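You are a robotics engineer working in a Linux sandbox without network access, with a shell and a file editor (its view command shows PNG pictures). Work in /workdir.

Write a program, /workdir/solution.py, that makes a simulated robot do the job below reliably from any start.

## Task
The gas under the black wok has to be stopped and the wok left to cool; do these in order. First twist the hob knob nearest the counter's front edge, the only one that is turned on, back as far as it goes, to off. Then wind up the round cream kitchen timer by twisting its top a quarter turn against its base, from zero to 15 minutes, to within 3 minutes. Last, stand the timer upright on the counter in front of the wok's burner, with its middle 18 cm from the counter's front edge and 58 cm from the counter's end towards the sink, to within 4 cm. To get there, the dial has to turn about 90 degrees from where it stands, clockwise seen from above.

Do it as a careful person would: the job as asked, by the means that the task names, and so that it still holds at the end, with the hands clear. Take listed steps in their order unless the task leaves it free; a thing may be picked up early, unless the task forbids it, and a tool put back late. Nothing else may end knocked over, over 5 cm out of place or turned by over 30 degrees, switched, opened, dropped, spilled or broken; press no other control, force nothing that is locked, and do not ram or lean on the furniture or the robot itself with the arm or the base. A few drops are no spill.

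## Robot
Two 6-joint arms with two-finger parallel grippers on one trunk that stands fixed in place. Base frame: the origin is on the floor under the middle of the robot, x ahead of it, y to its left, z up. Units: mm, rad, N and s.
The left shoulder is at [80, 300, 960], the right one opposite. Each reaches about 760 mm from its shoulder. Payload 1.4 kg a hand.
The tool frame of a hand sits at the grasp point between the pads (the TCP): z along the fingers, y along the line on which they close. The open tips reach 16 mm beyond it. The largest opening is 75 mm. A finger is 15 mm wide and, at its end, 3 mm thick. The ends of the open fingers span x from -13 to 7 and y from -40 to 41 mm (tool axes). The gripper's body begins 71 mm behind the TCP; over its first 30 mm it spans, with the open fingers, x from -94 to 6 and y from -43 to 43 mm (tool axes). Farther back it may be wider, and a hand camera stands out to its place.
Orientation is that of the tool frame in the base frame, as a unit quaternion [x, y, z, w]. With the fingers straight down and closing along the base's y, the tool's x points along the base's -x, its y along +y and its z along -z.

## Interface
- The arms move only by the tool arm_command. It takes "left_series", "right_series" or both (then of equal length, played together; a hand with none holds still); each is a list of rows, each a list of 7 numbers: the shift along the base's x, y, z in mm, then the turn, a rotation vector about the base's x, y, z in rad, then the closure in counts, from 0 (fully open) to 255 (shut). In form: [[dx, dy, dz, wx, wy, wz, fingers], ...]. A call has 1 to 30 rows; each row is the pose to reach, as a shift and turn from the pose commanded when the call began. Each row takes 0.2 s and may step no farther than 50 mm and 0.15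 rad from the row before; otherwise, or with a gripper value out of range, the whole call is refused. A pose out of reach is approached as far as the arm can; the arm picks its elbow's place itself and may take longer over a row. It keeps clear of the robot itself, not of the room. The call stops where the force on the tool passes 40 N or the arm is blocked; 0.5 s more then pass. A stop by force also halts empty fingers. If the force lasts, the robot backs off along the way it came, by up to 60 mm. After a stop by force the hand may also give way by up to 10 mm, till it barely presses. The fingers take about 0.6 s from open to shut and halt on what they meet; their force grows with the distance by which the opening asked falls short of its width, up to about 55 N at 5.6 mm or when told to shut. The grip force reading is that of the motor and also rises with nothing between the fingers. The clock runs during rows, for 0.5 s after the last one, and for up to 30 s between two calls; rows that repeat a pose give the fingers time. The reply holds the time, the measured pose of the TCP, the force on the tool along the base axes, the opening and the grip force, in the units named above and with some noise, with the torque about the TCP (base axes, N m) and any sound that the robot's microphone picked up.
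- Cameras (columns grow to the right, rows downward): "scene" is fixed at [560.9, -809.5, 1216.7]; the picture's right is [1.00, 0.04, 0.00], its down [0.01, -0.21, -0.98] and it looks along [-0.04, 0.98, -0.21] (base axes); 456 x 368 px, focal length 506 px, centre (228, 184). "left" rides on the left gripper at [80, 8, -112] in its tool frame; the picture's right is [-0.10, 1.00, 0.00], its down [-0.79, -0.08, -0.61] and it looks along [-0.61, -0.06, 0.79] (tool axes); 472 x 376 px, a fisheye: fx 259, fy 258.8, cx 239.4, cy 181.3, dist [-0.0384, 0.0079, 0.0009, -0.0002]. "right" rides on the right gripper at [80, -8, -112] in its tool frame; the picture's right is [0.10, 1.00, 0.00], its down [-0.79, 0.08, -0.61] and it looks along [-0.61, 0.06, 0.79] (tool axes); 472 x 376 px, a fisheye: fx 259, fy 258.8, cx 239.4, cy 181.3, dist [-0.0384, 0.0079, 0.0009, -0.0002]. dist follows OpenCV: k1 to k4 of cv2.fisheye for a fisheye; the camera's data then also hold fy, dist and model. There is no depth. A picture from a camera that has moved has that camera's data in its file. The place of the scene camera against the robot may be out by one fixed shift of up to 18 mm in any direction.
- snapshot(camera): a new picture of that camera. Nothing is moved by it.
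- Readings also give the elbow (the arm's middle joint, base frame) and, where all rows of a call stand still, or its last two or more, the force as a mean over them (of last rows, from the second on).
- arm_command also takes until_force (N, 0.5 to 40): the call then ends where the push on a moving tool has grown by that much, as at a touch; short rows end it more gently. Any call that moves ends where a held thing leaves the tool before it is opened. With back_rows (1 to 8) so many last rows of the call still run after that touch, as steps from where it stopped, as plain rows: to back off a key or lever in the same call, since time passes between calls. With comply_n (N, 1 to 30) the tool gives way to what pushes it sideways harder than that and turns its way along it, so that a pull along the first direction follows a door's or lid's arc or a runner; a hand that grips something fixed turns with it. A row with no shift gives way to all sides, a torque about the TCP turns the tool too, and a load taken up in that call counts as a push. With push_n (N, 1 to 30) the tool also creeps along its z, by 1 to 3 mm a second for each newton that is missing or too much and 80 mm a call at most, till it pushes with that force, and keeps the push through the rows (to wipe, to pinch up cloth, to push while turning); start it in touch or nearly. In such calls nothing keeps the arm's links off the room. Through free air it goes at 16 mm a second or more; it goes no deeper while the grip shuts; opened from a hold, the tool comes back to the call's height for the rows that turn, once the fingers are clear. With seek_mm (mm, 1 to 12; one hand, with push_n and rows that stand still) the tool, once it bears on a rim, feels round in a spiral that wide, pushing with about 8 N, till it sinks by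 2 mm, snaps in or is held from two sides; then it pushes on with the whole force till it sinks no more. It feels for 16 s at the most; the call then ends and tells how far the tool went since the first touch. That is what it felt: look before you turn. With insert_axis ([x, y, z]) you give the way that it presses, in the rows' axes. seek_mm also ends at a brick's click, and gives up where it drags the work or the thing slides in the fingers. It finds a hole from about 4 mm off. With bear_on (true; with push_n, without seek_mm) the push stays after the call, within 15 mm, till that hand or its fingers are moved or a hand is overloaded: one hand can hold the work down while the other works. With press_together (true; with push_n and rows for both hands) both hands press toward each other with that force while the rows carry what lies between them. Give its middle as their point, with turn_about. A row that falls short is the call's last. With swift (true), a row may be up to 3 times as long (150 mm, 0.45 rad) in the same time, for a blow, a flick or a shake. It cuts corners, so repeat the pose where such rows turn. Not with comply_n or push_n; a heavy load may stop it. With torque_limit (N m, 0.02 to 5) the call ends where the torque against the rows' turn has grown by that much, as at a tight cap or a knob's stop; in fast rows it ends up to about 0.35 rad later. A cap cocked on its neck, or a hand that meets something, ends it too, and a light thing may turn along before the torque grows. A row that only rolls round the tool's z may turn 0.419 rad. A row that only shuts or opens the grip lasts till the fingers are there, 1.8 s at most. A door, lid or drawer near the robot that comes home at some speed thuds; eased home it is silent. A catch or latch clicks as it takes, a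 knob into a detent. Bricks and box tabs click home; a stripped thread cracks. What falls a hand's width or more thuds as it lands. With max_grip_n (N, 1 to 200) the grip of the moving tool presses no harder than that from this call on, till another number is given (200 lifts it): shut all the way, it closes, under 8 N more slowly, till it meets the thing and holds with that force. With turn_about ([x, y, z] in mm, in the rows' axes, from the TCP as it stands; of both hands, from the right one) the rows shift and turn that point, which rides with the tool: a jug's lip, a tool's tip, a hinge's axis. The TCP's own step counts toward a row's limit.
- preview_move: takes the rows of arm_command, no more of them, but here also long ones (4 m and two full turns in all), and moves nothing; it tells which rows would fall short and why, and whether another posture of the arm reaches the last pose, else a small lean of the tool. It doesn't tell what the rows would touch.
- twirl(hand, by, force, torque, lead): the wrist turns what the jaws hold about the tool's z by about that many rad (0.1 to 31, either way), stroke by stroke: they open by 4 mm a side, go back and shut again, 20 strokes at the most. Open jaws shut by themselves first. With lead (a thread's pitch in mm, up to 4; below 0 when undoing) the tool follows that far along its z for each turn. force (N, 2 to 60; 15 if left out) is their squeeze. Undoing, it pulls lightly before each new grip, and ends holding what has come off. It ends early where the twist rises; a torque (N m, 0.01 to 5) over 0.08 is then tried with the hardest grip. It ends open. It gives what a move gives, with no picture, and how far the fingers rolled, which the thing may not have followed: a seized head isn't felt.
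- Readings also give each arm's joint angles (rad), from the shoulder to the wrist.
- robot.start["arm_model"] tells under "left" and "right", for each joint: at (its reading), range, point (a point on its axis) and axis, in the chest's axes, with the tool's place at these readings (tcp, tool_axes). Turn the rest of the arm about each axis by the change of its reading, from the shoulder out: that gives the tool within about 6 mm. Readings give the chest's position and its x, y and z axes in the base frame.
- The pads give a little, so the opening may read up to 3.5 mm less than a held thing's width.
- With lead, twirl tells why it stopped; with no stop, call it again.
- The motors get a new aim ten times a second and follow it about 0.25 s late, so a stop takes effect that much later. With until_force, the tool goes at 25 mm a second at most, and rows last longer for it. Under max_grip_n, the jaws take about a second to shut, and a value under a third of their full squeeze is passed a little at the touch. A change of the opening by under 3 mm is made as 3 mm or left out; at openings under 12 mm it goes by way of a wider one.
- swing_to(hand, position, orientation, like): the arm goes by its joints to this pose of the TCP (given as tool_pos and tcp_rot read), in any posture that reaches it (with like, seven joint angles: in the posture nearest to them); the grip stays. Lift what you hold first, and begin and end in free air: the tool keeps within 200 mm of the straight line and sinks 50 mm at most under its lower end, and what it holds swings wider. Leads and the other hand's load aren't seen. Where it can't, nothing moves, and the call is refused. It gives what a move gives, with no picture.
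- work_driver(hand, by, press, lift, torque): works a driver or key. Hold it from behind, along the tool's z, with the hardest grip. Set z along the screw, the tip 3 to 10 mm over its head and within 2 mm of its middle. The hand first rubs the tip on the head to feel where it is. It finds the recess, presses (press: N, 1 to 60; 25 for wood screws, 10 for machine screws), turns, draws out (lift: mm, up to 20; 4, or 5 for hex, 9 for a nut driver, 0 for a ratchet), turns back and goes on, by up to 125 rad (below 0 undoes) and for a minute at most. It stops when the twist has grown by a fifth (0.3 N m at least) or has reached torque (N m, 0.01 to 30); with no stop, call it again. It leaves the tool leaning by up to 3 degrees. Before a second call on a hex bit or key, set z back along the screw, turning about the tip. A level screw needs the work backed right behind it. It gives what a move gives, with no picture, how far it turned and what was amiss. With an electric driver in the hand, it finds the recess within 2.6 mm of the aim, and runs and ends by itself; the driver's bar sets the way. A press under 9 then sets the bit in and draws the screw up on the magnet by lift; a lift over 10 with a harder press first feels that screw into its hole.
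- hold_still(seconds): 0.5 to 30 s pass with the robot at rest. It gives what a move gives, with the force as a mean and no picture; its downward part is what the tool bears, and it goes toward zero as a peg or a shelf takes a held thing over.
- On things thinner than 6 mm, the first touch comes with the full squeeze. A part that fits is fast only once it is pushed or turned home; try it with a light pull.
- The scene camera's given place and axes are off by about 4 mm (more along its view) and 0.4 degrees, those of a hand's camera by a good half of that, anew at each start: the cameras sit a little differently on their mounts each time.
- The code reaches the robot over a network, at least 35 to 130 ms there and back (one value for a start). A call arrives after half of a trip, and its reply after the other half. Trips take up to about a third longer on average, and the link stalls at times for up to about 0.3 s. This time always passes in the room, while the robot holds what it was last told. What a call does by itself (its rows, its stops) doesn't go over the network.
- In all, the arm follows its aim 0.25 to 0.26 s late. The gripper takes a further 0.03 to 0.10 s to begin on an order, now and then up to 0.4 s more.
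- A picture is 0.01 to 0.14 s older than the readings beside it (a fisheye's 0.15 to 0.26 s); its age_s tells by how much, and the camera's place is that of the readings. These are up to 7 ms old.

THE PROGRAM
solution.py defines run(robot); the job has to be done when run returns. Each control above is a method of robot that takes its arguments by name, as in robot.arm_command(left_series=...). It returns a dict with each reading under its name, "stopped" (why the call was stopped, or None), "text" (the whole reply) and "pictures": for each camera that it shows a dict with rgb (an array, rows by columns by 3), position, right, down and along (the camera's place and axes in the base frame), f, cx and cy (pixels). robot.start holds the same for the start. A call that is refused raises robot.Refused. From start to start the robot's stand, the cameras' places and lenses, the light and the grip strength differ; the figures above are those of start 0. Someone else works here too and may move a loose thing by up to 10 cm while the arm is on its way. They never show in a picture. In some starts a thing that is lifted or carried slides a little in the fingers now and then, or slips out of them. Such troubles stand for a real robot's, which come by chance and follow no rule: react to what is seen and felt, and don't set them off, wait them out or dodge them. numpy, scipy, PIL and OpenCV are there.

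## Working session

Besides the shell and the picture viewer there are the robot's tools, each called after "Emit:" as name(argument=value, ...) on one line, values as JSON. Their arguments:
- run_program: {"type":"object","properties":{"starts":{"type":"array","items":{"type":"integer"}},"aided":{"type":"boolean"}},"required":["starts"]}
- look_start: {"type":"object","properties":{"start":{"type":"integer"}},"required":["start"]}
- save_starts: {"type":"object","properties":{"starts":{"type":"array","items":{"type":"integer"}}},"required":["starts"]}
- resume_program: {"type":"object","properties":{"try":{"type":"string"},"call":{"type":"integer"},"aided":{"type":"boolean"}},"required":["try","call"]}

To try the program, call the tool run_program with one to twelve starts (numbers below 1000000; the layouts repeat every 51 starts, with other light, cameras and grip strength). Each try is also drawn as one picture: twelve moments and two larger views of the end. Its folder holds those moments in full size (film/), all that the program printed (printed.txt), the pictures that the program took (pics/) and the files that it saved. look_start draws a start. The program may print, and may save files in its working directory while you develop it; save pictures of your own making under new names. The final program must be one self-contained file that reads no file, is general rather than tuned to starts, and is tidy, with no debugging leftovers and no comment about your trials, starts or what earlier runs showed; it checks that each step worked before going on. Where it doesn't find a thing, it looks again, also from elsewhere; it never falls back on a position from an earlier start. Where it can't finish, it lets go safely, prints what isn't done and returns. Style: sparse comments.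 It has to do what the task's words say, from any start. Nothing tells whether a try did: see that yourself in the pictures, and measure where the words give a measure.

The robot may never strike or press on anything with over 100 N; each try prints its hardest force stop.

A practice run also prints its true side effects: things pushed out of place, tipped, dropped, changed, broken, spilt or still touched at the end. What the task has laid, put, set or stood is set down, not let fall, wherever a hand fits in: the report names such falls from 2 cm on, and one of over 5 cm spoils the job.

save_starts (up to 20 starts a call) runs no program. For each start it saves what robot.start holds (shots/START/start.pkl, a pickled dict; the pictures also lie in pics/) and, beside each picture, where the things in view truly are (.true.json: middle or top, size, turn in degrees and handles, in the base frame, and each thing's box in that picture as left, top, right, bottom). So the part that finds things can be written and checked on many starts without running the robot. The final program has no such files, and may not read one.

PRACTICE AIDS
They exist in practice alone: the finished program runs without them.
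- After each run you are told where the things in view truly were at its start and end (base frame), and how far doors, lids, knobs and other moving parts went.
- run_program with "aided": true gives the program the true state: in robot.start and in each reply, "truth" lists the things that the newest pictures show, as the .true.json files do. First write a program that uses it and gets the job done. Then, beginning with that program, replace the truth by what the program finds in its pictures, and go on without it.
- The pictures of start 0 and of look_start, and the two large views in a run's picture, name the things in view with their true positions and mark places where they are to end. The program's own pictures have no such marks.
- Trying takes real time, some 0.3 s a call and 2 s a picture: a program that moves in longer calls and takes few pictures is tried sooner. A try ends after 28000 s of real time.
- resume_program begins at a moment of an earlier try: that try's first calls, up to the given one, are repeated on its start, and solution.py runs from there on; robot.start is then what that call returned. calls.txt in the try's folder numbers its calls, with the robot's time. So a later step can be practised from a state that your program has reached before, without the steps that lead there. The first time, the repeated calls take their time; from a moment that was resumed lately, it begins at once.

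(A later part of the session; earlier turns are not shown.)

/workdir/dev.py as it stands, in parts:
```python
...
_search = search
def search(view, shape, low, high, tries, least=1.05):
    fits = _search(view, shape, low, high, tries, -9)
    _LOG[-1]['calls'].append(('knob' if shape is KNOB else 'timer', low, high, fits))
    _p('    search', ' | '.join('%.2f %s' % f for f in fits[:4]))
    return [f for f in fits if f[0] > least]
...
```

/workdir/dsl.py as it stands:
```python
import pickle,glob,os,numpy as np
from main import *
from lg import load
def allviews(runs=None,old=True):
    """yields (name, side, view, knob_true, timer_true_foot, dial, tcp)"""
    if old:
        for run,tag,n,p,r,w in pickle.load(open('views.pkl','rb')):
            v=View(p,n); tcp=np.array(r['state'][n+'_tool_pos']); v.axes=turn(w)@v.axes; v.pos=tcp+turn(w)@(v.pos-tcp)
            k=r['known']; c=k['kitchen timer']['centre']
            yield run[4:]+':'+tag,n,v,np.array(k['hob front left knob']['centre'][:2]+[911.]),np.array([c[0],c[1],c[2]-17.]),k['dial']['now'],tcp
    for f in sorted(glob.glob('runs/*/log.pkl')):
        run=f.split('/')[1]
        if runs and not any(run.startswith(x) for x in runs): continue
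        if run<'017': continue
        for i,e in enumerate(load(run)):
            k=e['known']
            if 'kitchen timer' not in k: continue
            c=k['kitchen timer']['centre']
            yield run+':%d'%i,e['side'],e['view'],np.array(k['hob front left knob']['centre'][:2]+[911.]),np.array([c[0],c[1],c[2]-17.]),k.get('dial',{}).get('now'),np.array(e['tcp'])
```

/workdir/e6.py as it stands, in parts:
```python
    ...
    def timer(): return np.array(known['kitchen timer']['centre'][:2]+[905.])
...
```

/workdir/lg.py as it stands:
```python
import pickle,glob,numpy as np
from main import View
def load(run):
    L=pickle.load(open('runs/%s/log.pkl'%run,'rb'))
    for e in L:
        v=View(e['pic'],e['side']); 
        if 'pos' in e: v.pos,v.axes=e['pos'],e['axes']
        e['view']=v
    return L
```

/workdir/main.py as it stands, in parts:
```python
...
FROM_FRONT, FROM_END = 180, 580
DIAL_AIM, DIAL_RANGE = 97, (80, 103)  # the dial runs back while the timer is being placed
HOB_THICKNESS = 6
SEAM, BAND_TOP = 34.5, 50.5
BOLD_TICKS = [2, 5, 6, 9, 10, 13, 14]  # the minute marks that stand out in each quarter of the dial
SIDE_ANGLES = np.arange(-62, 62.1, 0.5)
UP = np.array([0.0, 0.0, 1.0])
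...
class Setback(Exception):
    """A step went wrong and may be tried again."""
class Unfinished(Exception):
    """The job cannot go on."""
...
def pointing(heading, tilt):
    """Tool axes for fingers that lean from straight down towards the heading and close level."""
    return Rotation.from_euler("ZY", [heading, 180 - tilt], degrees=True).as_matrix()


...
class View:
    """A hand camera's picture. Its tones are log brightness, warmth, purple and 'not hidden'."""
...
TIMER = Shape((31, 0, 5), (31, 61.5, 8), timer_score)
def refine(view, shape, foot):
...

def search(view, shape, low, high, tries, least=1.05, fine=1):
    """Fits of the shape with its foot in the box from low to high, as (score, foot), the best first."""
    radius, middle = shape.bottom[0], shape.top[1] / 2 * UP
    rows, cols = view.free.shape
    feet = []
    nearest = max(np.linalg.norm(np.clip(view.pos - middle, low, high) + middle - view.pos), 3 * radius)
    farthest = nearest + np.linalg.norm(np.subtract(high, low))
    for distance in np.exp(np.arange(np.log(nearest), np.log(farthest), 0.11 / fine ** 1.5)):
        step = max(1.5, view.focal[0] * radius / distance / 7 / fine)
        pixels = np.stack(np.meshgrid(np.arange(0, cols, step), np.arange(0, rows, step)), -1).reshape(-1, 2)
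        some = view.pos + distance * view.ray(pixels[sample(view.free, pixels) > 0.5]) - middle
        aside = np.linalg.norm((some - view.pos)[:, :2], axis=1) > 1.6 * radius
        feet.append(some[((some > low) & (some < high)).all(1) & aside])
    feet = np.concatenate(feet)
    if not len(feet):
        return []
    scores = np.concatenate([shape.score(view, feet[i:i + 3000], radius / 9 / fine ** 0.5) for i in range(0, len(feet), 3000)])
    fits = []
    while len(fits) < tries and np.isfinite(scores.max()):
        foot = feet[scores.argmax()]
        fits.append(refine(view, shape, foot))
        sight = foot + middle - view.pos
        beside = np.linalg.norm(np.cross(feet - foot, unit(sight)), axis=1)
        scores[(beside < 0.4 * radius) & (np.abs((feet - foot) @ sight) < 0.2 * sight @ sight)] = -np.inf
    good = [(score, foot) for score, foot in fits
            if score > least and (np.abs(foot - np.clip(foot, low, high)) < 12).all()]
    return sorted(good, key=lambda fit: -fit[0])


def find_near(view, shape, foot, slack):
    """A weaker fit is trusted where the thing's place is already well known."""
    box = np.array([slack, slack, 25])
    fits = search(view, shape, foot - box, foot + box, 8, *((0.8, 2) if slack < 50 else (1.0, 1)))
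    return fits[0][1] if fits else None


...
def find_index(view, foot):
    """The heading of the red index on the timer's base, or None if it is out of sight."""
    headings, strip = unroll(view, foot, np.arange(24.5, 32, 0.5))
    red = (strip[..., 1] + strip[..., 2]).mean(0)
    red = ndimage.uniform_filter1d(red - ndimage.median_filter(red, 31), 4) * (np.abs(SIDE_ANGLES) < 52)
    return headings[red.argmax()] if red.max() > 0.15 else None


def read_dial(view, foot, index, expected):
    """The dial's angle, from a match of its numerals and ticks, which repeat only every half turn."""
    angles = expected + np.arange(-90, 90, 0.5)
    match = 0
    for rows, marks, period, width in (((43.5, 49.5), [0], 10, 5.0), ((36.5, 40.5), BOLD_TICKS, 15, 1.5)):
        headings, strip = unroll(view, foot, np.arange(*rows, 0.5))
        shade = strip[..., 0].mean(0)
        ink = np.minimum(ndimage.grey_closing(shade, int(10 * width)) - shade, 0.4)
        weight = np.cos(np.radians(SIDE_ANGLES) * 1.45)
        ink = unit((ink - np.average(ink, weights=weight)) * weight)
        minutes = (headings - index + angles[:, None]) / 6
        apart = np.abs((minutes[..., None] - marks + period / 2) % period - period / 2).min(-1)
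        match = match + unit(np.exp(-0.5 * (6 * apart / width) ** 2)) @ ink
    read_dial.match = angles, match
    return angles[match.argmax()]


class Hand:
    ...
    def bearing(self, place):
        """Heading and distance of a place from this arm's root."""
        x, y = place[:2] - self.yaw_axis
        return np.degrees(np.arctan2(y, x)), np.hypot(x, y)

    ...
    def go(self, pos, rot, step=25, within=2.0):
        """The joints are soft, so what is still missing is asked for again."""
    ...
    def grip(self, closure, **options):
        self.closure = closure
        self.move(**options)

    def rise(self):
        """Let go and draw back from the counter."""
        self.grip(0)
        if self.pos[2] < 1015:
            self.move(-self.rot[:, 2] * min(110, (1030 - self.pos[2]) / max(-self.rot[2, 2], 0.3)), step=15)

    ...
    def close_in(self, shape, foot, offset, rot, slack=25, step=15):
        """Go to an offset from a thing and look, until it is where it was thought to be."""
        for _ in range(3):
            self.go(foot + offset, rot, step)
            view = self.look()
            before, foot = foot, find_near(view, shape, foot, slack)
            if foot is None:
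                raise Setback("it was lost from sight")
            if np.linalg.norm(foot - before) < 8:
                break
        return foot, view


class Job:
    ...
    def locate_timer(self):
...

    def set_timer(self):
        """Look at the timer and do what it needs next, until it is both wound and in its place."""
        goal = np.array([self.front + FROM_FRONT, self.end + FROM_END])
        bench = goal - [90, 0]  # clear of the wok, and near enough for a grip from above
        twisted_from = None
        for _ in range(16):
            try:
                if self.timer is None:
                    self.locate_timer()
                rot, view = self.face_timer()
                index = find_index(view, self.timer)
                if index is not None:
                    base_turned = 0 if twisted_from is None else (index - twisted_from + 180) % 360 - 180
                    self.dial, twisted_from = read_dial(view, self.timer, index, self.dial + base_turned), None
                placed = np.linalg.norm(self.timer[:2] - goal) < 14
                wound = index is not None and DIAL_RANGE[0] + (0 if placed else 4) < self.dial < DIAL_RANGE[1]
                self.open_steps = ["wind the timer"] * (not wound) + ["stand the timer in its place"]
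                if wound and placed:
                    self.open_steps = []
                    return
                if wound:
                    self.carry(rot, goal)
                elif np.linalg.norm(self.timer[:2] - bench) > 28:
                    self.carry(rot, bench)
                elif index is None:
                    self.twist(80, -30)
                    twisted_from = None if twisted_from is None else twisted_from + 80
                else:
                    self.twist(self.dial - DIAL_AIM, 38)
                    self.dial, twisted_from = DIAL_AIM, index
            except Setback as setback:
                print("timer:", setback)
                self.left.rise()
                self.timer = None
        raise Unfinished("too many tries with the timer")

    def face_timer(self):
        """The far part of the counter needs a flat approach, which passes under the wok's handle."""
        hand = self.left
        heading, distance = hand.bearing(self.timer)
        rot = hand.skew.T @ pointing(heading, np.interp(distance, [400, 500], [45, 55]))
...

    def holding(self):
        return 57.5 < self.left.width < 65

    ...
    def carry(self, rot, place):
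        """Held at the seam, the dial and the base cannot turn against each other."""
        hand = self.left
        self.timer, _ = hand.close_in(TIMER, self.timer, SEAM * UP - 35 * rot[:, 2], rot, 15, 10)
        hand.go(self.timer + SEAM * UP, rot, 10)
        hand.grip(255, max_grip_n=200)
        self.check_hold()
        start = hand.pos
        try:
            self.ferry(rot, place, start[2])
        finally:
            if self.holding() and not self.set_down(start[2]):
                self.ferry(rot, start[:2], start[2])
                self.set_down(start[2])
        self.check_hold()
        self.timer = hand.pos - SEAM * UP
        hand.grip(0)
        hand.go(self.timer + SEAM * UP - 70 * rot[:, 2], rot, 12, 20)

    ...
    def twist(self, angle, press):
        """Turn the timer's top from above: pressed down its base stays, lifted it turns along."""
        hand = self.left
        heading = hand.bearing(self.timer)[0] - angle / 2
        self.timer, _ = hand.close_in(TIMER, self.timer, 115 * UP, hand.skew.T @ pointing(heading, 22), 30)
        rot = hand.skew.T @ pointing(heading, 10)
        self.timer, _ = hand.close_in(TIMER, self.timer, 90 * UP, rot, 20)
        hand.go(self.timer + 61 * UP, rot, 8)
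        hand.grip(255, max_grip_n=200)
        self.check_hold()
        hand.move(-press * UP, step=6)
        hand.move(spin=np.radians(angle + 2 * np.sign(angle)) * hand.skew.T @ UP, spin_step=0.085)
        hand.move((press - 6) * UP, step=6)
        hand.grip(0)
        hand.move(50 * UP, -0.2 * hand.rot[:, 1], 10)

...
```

```bash
cd /workdir && python - <<'EOF'
s=open('main.py').read()
def rep(a,b):
    global s
    assert s.count(a)==1,a
    s=s.replace(a,b)
rep("ink = np.minimum(ndimage.grey_closing(shade, int(10 * width)) - shade, 0.4)","ink = np.clip(ndimage.median_filter(shade, int(WW * width) | 1) - shade, 0, CL)")
rep("UP = np","WW,CL=16,0.4\nUP = np")
open('main_x.py','w').write(s)
EOF
cat > t27.py <<'EOF'
from dsl import *; import main_x as X, main as M
np.set_printoptions(precision=2,suppress=True,linewidth=200)
if not os.path.exists('dv.pkl'):
    V=[]
    for run,i,d,dial,yaw,foot,pic,pos,axes in pickle.load(open('dials.pkl','rb')):
        v=View(pic,'left'); v.pos,v.axes=pos,axes; V.append(('%s:%d'%(run,i),v,find_near(v,TIMER,foot,25),dial))
    for name,side,v,K,T,dial,tcp in allviews(['none']):
        if name.split(':')[1] in('T75','T70','T35'): V.append((name,v,find_near(v,TIMER,T,25),dial))
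    for n,v,f,d in V: v.rgb=v.free=None
    pickle.dump(V,open('dv.pkl','wb'))
V=pickle.load(open('dv.pkl','rb'))
def ev(mod):
    R=[]
    for name,v,foot,dial in V:
        idx=find_index(v,foot)
        if idx is None: continue
        r=mod.read_dial(v,foot,idx,dial); a,m=mod.read_dial.match
        R.append((name,r-dial,m[abs(a-dial)<6].max(),m[abs(a-dial)<6].max()-m[abs(a-dial)>12].max()))
    Y=np.array([r[1:] for r in R]); print(np.percentile(Y,[0,2,50,100],axis=0).T.ravel(),[r[0] for r in sorted(R,key=lambda r:r[3])[:2]])
ev(M)
for X.WW in(12,16,22):
    for X.CL in(0.15,0.25,0.4): print(X.WW,X.CL,end=' '); ev(X)
EOF
python t27.py
```

```text
[-4.   -1.92  1.   65.    0.55  0.89  1.12  1.28 -0.11  0.14  0.29  0.45] ['start28:T35', 'start10:T70']
12 0.15 [-5.5  -2.42  1.   64.5   0.41  0.79  1.09  1.27 -0.1   0.1   0.29  0.44] ['start28:T35', 'start10:T70']
12 0.25 [-5.5  -2.42  1.   64.5   0.4   0.76  1.04  1.24 -0.11  0.06  0.27  0.43] ['start28:T35', 'start10:T70']
12 0.4 [-5.5  -2.42  1.   64.5   0.4   0.76  1.02  1.24 -0.11  0.06  0.27  0.44] ['start28:T35', 'start10:T70']
16 0.15 [-4.   -2.26  1.   65.    0.49  0.87  1.11  1.27 -0.09  0.16  0.3   0.43] ['start28:T35', 'start10:T70']
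16 0.25 [-4.   -1.92  0.5  64.5   0.47  0.84  1.08  1.23 -0.09  0.15  0.29  0.41] ['start28:T35', 'start10:T70']
16 0.4 [-4.   -2.34  0.5  64.5   0.47  0.83  1.06  1.23 -0.09  0.12  0.28  0.42] ['start28:T35', 'start10:T70']
22 0.15 [-4.5  -2.26  0.5  60.    0.58  0.91  1.12  1.28 -0.09  0.16  0.31  0.43] ['start28:T35', 'start10:T70']
22 0.25 [-4.   -2.34  0.5  64.5   0.57  0.87  1.11  1.25 -0.07  0.15  0.3   0.41] ['start28:T35', 'start10:T70']
22 0.4 [-4.   -2.34  0.5  64.5   0.56  0.86  1.08  1.24 -0.07  0.12  0.29  0.41] ['start28:T35', 'start10:T70']
```

```bash
cd /workdir && rm main_x.py && python - <<'EOF'
s=open('main.py').read()
def rep(a,b):
    global s
    assert s.count(a)==1,a
    s=s.replace(a,b)
def between(a,b,new):
    global s
    i=s.index(a); j=s.index(b,i); s=s[:i]+new+s[j:]
rep('''    angles = expected + np.arange(-90, 90, 0.5)
    match = 0
''','''    angles = np.arange(-15, 165, 0.5)
    match = 0.12 * (np.abs(angles - expected) < 20)
''')
rep("    read_dial.match = angles, match\n","")
rep('''            if np.linalg.norm(foot - before) < 8:
                break
        return foot, view
''','''            if np.linalg.norm(foot - before) < 8:
                return (2 * foot + before) / 3, view
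        return foot, view
''')
rep('''SEAM, BAND_TOP = 34.5, 50.5
''','''SEAM, BAND_TOP = 34.5, 50.5
BASE_GRIP, TOP_GRIP = 28, 61  # heights of the hand over the timer's foot
''')
between('    def set_timer','    def holding','''    def set_timer(self):
        """Look at the timer and do what it needs next, until it is both wound and in its place."""
        goal = np.array([self.front + FROM_FRONT, self.end + FROM_END])
        bench = goal - [90, 0]  # clear of the wok, and near enough for a grip from above
        for _ in range(16):
            try:
                if self.timer is None:
                    self.locate_timer()
                rot, reading = self.face_timer()
                placed = np.linalg.norm(self.timer[:2] - goal) < 15
                wound = reading is not None and DIAL_RANGE[0] + (0 if placed else 4) < reading < DIAL_RANGE[1]
                self.open_steps = ["wind the timer"] * (not wound) + ["stand the timer in its place"]
                if wound and placed:
                    self.open_steps = []
                    return
                if wound:
                    self.carry(rot, goal)
                elif np.linalg.norm(self.timer[:2] - bench) > 28:
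                    self.carry(rot, bench)
                elif reading is None:
                    self.twist(80, -30)
                else:
                    self.twist(reading - DIAL_AIM, 52)
                    self.dial = DIAL_AIM
            except Setback as setback:
                print("timer:", setback)
                self.left.rise()
                self.timer = None
        raise Unfinished("too many tries with the timer")

    def face_timer(self):
        """Stop just short of the timer's base; returns the hand's axes and what the dial shows, if seen."""
        hand, hold = self.left, BASE_GRIP * UP
        heading, distance = hand.bearing(self.timer)
        rot = hand.skew.T @ pointing(heading, np.interp(distance, [400, 660], [45, 55]))
        if np.linalg.norm(hand.pos - self.timer - hold + 75 * rot[:, 2]) > 45:
            self.timer, _ = hand.close_in(TIMER, self.timer, hold - 135 * rot[:, 2], rot, 120, 25)
        self.timer, view = hand.close_in(TIMER, self.timer, hold - 75 * rot[:, 2], rot)
        foot = find_near(view, TIMER, self.timer, 15)
        index = None if foot is None else find_index(view, foot)
        if index is None:
            return rot, None
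        self.dial = read_dial(view, foot, index, self.dial)
        return rot, self.dial

''')
rep('''        """Held at the seam, the dial and the base cannot turn against each other."""
        hand = self.left
        self.timer, _ = hand.close_in(TIMER, self.timer, SEAM * UP - 35 * rot[:, 2], rot, 15, 10)
        hand.go(self.timer + SEAM * UP, rot, 10)
''','''        hand, hold = self.left, BASE_GRIP * UP
        hand.go(self.timer + hold, rot, 10)
''')
rep('''        self.timer = hand.pos - SEAM * UP
        hand.grip(0)
        hand.go(self.timer + SEAM * UP - 70 * rot[:, 2], rot, 12, 20)''','''        self.timer = hand.pos - hold
        hand.grip(0)
        hand.go(self.timer + hold - 75 * rot[:, 2], rot, 12, 20)''')
rep("self.timer + 61 * UP","self.timer + TOP_GRIP * UP")
open('main.py','w').write(s)
EOF
grep -n "close_in" main.py
```

```text
432:    def close_in(self, shape, foot, offset, rot, slack=25, step=15):
494:            self.knob, _ = hand.close_in(KNOB, self.knob, hold - standoff * rot[:, 2], rot)
572:            self.timer, _ = hand.close_in(TIMER, self.timer, hold - 135 * rot[:, 2], rot, 120, 25)
573:        self.timer, view = hand.close_in(TIMER, self.timer, hold - 75 * rot[:, 2], rot)
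630:        self.timer, _ = hand.close_in(TIMER, self.timer, 115 * UP, hand.skew.T @ pointing(heading, 22), 30)
632:        self.timer, _ = hand.close_in(TIMER, self.timer, 90 * UP, rot, 20)
```

```bash
cd /workdir && python - <<'EOF'
s=open('main.py').read()
a='''        foot = find_near(view, TIMER, self.timer, 15)
        index = None if foot is None else find_index(view, foot)
'''
assert a in s
s=s.replace(a,'''        _, foot = refine(view, TIMER, self.timer)
        index = find_index(view, foot)
''')
open('main.py','w').write(s)
d=open('dev.py').read()
d=d.replace('''def search(view, shape, low, high, tries, least=1.05):
    fits = _search(view, shape, low, high, tries, -9)''','''def search(view, shape, low, high, tries, least=1.05, fine=1):
    fits = _search(view, shape, low, high, tries, -9, fine)''')
open('dev.py','w').write(d)
open('hook1.py','w').write('''
_tw = Job.twist
def _tw2(self, angle, press):
    if not hasattr(self, '_done'):
        self._done = 1; _tw(self, -100, -30); raise Setback('test')
    _tw(self, angle, press)
Job.twist = _tw2
''')
EOF
cat main.py dev.py hook1.py > solution.py; python -c "import solution"
cat > sm2.py <<'EOF'
import sys,glob,re
for d in sorted(glob.glob('runs/%s*'%sys.argv[1])):
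    out=[];s=None
    for l in open(d+'/detail.txt'):
        m=re.match(r'SNAP (\d+) left \(\[(\S+), (\S+), (\S+)\], (\S+), (\S+)\) (\S+)',l)
        if m: s='(%.0f,%.0f y%.0f d%s)'%(float(m[2]),float(m[3]),float(m[5])+90,m[7])
        if 'find_index' in l: out.append(s or '')
        if 'find_index None' in l: out.append('NOIDX')
        if 'read_dial' in l: out.append('r'+l.split()[1])
        if l.startswith('== ') and l.split()[1] in('twist','carry','locate_timer'): out.append(l.split()[1][:5].upper())
        if 'stopped' in l and ' l [' in l: out.append('STOP')
    print(d[5:],' '.join(out))
EOF
```

```text
(no output)
```

Emit:
run_program(starts=[102,110], aided=true)

```text
start 102: the program ran to its end; ended at 305 s after 219 calls; force stops 0; side effects: none; picture: runs/020_start102/film.png
truly, at the start (base frame, mm): hob front left knob middle [705.0, -205.0, 925.0], turned to 90.0 degrees (shut 0.0, open 160.0); dial middle [540.0, 0.0, 953.0], turned to 0.0 degrees (shut 0.0, open 355.0); kitchen timer middle [540.0, 0.0, 922.0], turned -90.0 degrees; counter before the hob top [480.0, 130.0, 905.0], turned -90.0 degrees; trivet middle [475.0, -170.0, 914.0], turned -90.0 degrees; right pan cupboard door middle [404.0, -165.0, 511.0], turned to 0.0 degrees (shut 0.0, open 108.0); left pan cupboard door middle [404.0, 163.0, 511.0], turned to 0.0 degrees (shut 0.0, open 108.0)
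truly, at the end (base frame, mm): hob front left knob middle [705.0, -205.0, 925.0], turned to 0.2 degrees (shut 0.0, open 160.0); dial middle [539.0, 230.0, 953.0], turned to 84.4 degrees (shut 0.0, open 355.0); kitchen timer middle [539.0, 230.0, 922.0], turned -128.0 degrees; counter before the hob top [480.0, 130.0, 905.0], turned -90.0 degrees; trivet middle [475.0, -170.0, 914.0], turned -90.0 degrees; wok middle [725.0, 145.0, 1020.0], turned -122.0 degrees
truly, parts that move: hob front left knob turns from 0 (shut) to 160 (open) degrees: 90 at the start, 0 to 90.8 on the way, 0.2 at the end; dial turns from 0 (shut) to 355 (open) degrees: 0 at the start, 0 to 95.4 on the way, 84.4 at the end; right pan cupboard door turns from 0 (shut) to 108 (open) degrees: 0 at the start, 0 to 0 on the way, 0 at the end; left pan cupboard door turns from 0 (shut) to 108 (open) degrees: 0 at the start, 0 to 0 on the way, 0 at the end; hob back left knob turns from 0 (shut) to 160 (open) degrees: 0 at the start, 0 to 0 on the way, 0 at the end; hob back right knob turns from 0 (shut) to 160 (open) degrees: 0 at the start, 0 to 0 on the way, 0 at the end; hob front right knob turns from 0 (shut) to 160 (open) degrees: 0 at the start, 0 to 0 on the way, 0 at the end; store cupboard drawer slides from 0 (shut) to 475 (open) mm: -0 at the start, -0 to -0 on the way, -0 at the end
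timer: test
timer: the left hand was held up
Gas off; the timer stands in its place and shows 14.2 minutes.

start 110: the program ran to its end; ended at 454 s after 344 calls; force stops 0; side effects: none; picture: runs/020_start110/film.png
truly, at the start (base frame, mm): hob front left knob middle [655.0, -205.0, 925.0], turned to 90.0 degrees (shut 0.0, open 160.0); dial middle [490.0, 0.0, 953.0], turned to 0.0 degrees (shut 0.0, open 355.0); kitchen timer middle [490.0, 0.0, 922.0], turned -90.0 degrees; counter before the hob top [430.0, 130.0, 905.0], turned -90.0 degrees; trivet middle [425.0, -170.0, 914.0], turned -90.0 degrees; tongs middle [736.0, -290.0, 920.0], turned 0.0 degrees; dish cloth middle [790.0, -450.0, 913.0], its own corners [[713.0, -526.0, 915.0], [720.0, -527.0, 918.0], [719.0, -522.0, 919.0], [716.0, -519.0, 920.0]], 27% lying open; store cupboard drawer middle [552.0, 628.0, 779.0], slid to -0.0 (shut 0.0, open 475.0); right pan cupboard door middle [354.0, -165.0, 511.0], turned to 0.0 degrees (shut 0.0, open 108.0)
truly, at the end (base frame, mm): hob front left knob middle [655.0, -205.0, 925.0], turned to -0.0 degrees (shut 0.0, open 160.0); dial middle [484.0, 233.0, 953.0], turned to 98.4 degrees (shut 0.0, open 355.0); kitchen timer middle [484.0, 233.0, 922.0], turned -129.0 degrees; counter before the hob top [430.0, 130.0, 905.0], turned -90.0 degrees; trivet middle [425.0, -170.0, 914.0], turned -90.0 degrees; wok middle [682.0, 143.0, 1020.0], turned -123.0 degrees
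truly, parts that move: hob front left knob turns from 0 (shut) to 160 (open) degrees: 90 at the start, 0 to 90.2 on the way, -0 at the end; dial turns from 0 (shut) to 355 (open) degrees: 0 at the start, 0 to 114.8 on the way, 98.4 at the end; store cupboard drawer slides from 0 (shut) to 475 (open) mm: -0 at the start, -0 to -0 on the way, -0 at the end; right pan cupboard door turns from 0 (shut) to 108 (open) degrees: 0 at the start, 0 to 0 on the way, 0 at the end; hob back left knob turns from 0 (shut) to 160 (open) degrees: 0 at the start, 0 to 0 on the way, 0 at the end; kitchen scale tare button slides from 0 (shut) to 2 (open) mm: -0 at the start, -0 to -0 on the way, -0 at the end; hob back right knob turns from 0 (shut) to 160 (open) degrees: 0 at the start, 0 to 0 on the way, 0 at the end; hob front right knob turns from 0 (shut) to 160 (open) degrees: 0 at the start, 0 to 0 on the way, 0 at the end
timer: test
timer: the left hand was held up
Gas off; the timer stands in its place and shows 16.4 minutes.
```

```bash
cd /workdir && python sm2.py 020
```

```text
020_start102 LOCAT (540,0 y0 d0.0) r0.5 CARRY (449,232 y0 d0.1) r1.0 TWIST LOCAT (453,227 y258 d0.1) NOIDX TWIST (445,229 y-20 d0.1) r0.5 TWIST (453,221 y-47 d71.3) r69.5 TWIST (457,219 y-51 d93.8) r92.5 CARRY STOP LOCAT (465,227 y-37 d86.2) r86.0 CARRY (539,230 y-38 d85.2) r85.0
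020_start110 LOCAT (490,0 y0 d0.0) r1.5 CARRY (387,236 y1 d0.6) r1.0 TWIST LOCAT (393,245 y259 d0.6) NOIDX TWIST STOP (390,254 y261 d45.3) NOIDX TWIST (383,247 y-19 d42.0) r42.0 TWIST (386,246 y-22 d93.7) r93.5 CARRY (477,234 y-12 d114.1) r113.0 CARRY (386,234 y-12 d112.9) r113.5 TWIST (388,233 y-12 d92.4) r93.0 CARRY STOP LOCAT (501,229 y-41 d59.5) r58.5 CARRY (388,234 y-41 d58.4) r58.0 TWIST (390,234 y-41 d96.0) r95.5 CARRY (484,233 y-39 d99.1) r98.5
```

```bash
cd /workdir && awk '/== carry/{n++} n>=2' runs/020_start110/detail.txt | grep -v -E 'skew|search' | cut -c1-200 | awk '/== carry/{n++; p=(n==1||n==3)} /== face/{if(p)print; p=0} /locate/{p=0} p' ; grep -B9 -A3 -m1 'stopped.*left' runs/020_start110/detail.txt | cut -c1-220; echo; grep -B9 -A3 -m1 'stopped.*left' runs/020_start102/detail.txt | cut -c1-220
```

```text
== carry [483.7 230.1]
  t263 l [ 58.   -4.8 -49.1] [ 0.  -0.1 -0.1] 0 -> [392.4, 240.6, 943.5] F [-1.4, -0.1, 0.1] w 74.6 
  t264 l [0 0 0] [0. 0. 0.] 255 -> [393.4, 240.5, 943.3] F [-1.2, -0.5, 1.2] w 59.6 
== ferry [483.7 230.1] 943.3
  t266 l [ 0.  0. 20.] [-0.3  0.3 -0. ] 255 -> [387.5, 241.4, 948.4] F [0.5, -1.0, -6.1] w 59.6 
  t267 l [ 5.9 -0.9 14.9] [-0.6 -2.7  0.4] 255 -> [391.3, 240.3, 960.2] F [0.6, -0.8, -4.0] w 59.6 
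  t269 l [46.2 -5.1 -1.9] [ 0.1 -1.   0.2] 255 -> [435.6, 235.2, 962.2] F [-4.7, 1.7, -2.7] w 59.6 
  t271 l [48.1 -5.1 -3.9] [ 0.3  0.5 -0.1] 255 -> [485.3, 229.0, 959.7] F [-4.3, -0.7, -2.5] w 59.6 
  t272 l [-1.6  1.1 -1.4] [ 0.1  0.6 -0.3] 255 -> [484.6, 230.7, 958.5] F [-2.3, 0.3, -2.6] w 59.6 
== set_down 943.3
  t273 l [ -0.   -0.  -19.2] [0. 0. 0.] 255 -> [486.5, 230.3, 944.1] F [-1.2, 0.0, 0.1] w 59.6 
  t274 l [-0. -0. -8.] [0. 0. 0.] 255 -> [489.9, 230.1, 944.2] F [0.1, 0.0, 2.5] w 59.6 
  t275 l [0 0 0] [0. 0. 0.] 0 -> [491.4, 229.7, 945.4] F [-0.5, -0.4, 1.8] w 74.8 
  t278 l [-57.4   4.7  48.6] [0.2 2.  0.2] 0 -> [437.9, 234.8, 989.7] F [2.2, -0.4, 0.2] w 74.8 
== face_timer
== carry [483.7 230.1]
  t334 l [ 54.2  -6.7 -50.6] [0.1 0.2 0. ] 0 -> [392.6, 227.6, 942.4] F [-1.6, -1.4, 0.9] w 74.6 
  t336 l [0 0 0] [0. 0. 0.] 255 -> [392.7, 227.8, 941.4] F [-3.3, -1.0, 0.2] w 60.9 
== ferry [483.7 230.1] 941.4
  t337 l [ 0.  0. 20.] [-0.5 -0.3  0.2] 255 -> [386.7, 229.7, 947.6] F [0.8, -0.6, -3.2] w 60.9 
  t339 l [ 6.  -1.9 13.8] [-0.5 -2.3  0.4] 255 -> [391.6, 228.2, 959.1] F [1.4, 0.1, -4.6] w 60.9 
  t341 l [46.1  0.9 -2.7] [-0.1 -0.7 -0.2] 255 -> [441.0, 227.8, 965.4] F [-2.2, 0.1, -0.2] w 59.2 
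  t342 l [42.7  2.3 -9. ] [ 0.5  2.  -0.2] 255 -> [487.7, 228.9, 964.9] F [-8.0, -0.1, 0.5] w 59.2 
  t343 l [-4.   1.2 -8.5] [0.3 1.7 0.1] 255 -> [488.1, 228.8, 964.7] F [-0.1, -0.8, 2.7] w 59.2 
  t344 l [-4.4  1.3 -8.3] [0.4 1.2 0.2] 255 -> [488.9, 228.9, 964.6] F [-0.1, -0.3, 5.1] w 59.2 
  t345 l [-5.2  1.2 -8.2] [0.2 1.5 0. ] 255 -> [489.1, 228.9, 964.1] F [-1.1, 0.1, 7.0] w 59.2 
== set_down 941.4
  t347 l [ -0.   -0.  -26.7] [0. 0. 0.] 255 -> [502.2, 226.5, 963.9] F [-4.0, 0.1, 13.1] w 59.2 
  t348 l [-0. -0. -8.] [0. 0. 0.] 255 -> [506.1, 225.6, 963.9] F [-4.2, 0.1, 14.8] w 59.0 
  t349 l [-0. -0. -8.] [0. 0. 0.] 255 -> [512.5, 223.8, 964.1] F [-4.7, -0.2, 14.6] w 59.0 
  t351 l [-0. -0. -8.] [0. 0. 0.] 255 -> [518.3, 222.7, 964.4] F [-5.2, -0.1, 15.7] w 59.0 
  t352 l [-0. -0. -8.] [0. 0. 0.] 255 -> [522.2, 221.6, 964.5] F [-6.8, 0.9, 17.1] w 59.2 
  t353 l [-0. -0. -8.] [0. 0. 0.] 255 -> [529.9, 219.9, 964.6] F [-4.7, 0.8, 16.8] w 59.2 
== ferry [392.7 227.8] 941.4
  t354 l [ 0.   0.  -3.2] [ 3.5 15.3 -0. ] 255 -> [542.6, 218.1, 962.5] F [-7.7, 1.3, 15.8] w 59.2 
  t356 l [-12.7   1.8  -1.1] [ 0.7  2.8 -0. ] 255 -> [539.0, 218.9, 960.8] F [-2.7, 0.3, 16.9] w 59.0 
  t357 l [-9.1  1.   0.6] [0.2 1.7 0.1] 255 -> [533.5, 219.8, 958.2] F [0.5, 0.3, 15.6] w 59.2 
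  t359 l [-46.9   2.7  -1.8] [-0.3  0.3 -0. ] 255 -> [511.5, 222.6, 968.1] F [-1.3, -0.5, 2.4] w 59.2 stopped in row 5 (left hand): the arm was blocked; the commanded pose is now the measured one stop
  t360 l [0 0 0] [0. 0. 0.] 0 -> [508.2, 223.0, 965.3] F [2.1, 0.3, 1.2] w 75.0  stops so far: 1
  t362 l [-81.5  10.6  64.7] [0. 0. 0.] 0 -> [424.6, 233.8, 1024.2] F [2.6, 0.2, 0.7] w 75.0  stops so far: 1
    skew [ 0.   2.5 -4. ]
    search 1.72 [394.  241.5 904.9] | 1.71 [393.8 242.3 906.4] | 0.84 [396.  234.2 893.7] | 0.62 [392.7 243.4 876. ]
  t170 l [  0.3  -1.4 -24.4] [11.2  7.7  0.2] 0 -> [394.1, 242.8, 996.8] F [-2.1, 1.6, -1.4] w 75.0 
  t172 l [-0.2 -0.6 -2.1] [0.6 1.2 0.6] 0 -> [394.2, 242.0, 995.2] F [-1.6, -0.5, -0.7] w 75.0 
SNAP 23 left ([393.0, 245.0, 922.0], 169.0, 0) 0.6 -0.0
    skew [-0.5  1.5 -4. ]
    search 1.19 [394.9 240.1 904.2] | 1.18 [394.7 240.  904.2] | 0.33 [413.9 211.5 923.7] | 0.21 [374.3 259.6 897.7]
  t174 l [  0.4  -1.2 -29.9] [ 0.1 -0.  -0.1] 0 -> [393.9, 241.5, 966.7] F [0.0, 1.5, 1.8] w 75.0 
  t175 l [0 0 0] [0. 0. 0.] 255 -> [394.0, 241.6, 966.7] F [2.6, 0.2, 2.1] w 60.7 
  t177 l [ 0.  0. 30.] [0. 0. 0.] 255 -> [393.0, 242.0, 993.3] F [0.1, 1.2, 1.3] w 0.0 stopped in row 6 (left hand): the held thing left the tool; the commanded pose is now the measured one
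  t182 l [0. 0. 0.] [-2.1 -0.8 82. ] 255 -> [391.6, 239.9, 993.6] F [-2.4, 0.6, -2.3] w 0.0 
  t184 l [ -0.  -0. -36.] [0. 0. 0.] 255 -> [392.0, 239.8, 984.0] F [0.2, -1.2, 14.8] w 0.0 
  t185 l [0 0 0] [0. 0. 0.] 0 -> [407.1, 224.1, 989.0] F [0.7, -4.6, 13.8] w 74.4 

    find_index 127.35935022439398
    read_dial 92.5
== carry [536.7 231.4]
  t255 l [ 51.8  -4.4 -52.7] [-0.1 -0.1  0.2] 0 -> [454.4, 219.7, 920.2] F [-3.0, 1.3, 0.6] w 74.4 
  t256 l [ 4.6 -0.6  5.3] [-0.3 -1.   0.1] 0 -> [460.2, 219.1, 925.1] F [-2.3, -0.6, -0.3] w 74.4 
  t257 l [0 0 0] [0. 0. 0.] 255 -> [460.6, 219.1, 925.5] F [-4.2, 0.1, 0.1] w 61.4 
== ferry [536.7 231.4] 925.5
  t259 l [ 0.  0. 20.] [0.  0.1 0. ] 255 -> [455.6, 219.8, 933.0] F [0.0, 0.9, -4.4] w 61.4 
  t260 l [ 5.  -0.7 12.5] [-0.5 -2.2  0.2] 255 -> [458.7, 219.5, 942.6] F [0.4, -0.2, -4.5] w 61.4 
  t262 l [39.   5.9 -2.1] [-0.2 -0.8  0.1] 255 -> [504.4, 222.7, 958.7] F [-0.7, -0.4, 0.4] w 0.0 stopped in row 4 (left hand): the held thing left the tool; the commanded pose is now the measured one
  t263 l [0 0 0] [0. 0. 0.] 0 -> [504.5, 222.8, 958.8] F [1.2, -1.0, 0.1] w 75.1 
  t266 l [-77.8   9.9  71.2] [0. 0. 0.] 0 -> [428.5, 233.3, 1027.7] F [1.9, 0.3, -0.8] w 75.1 
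== locate_timer
```

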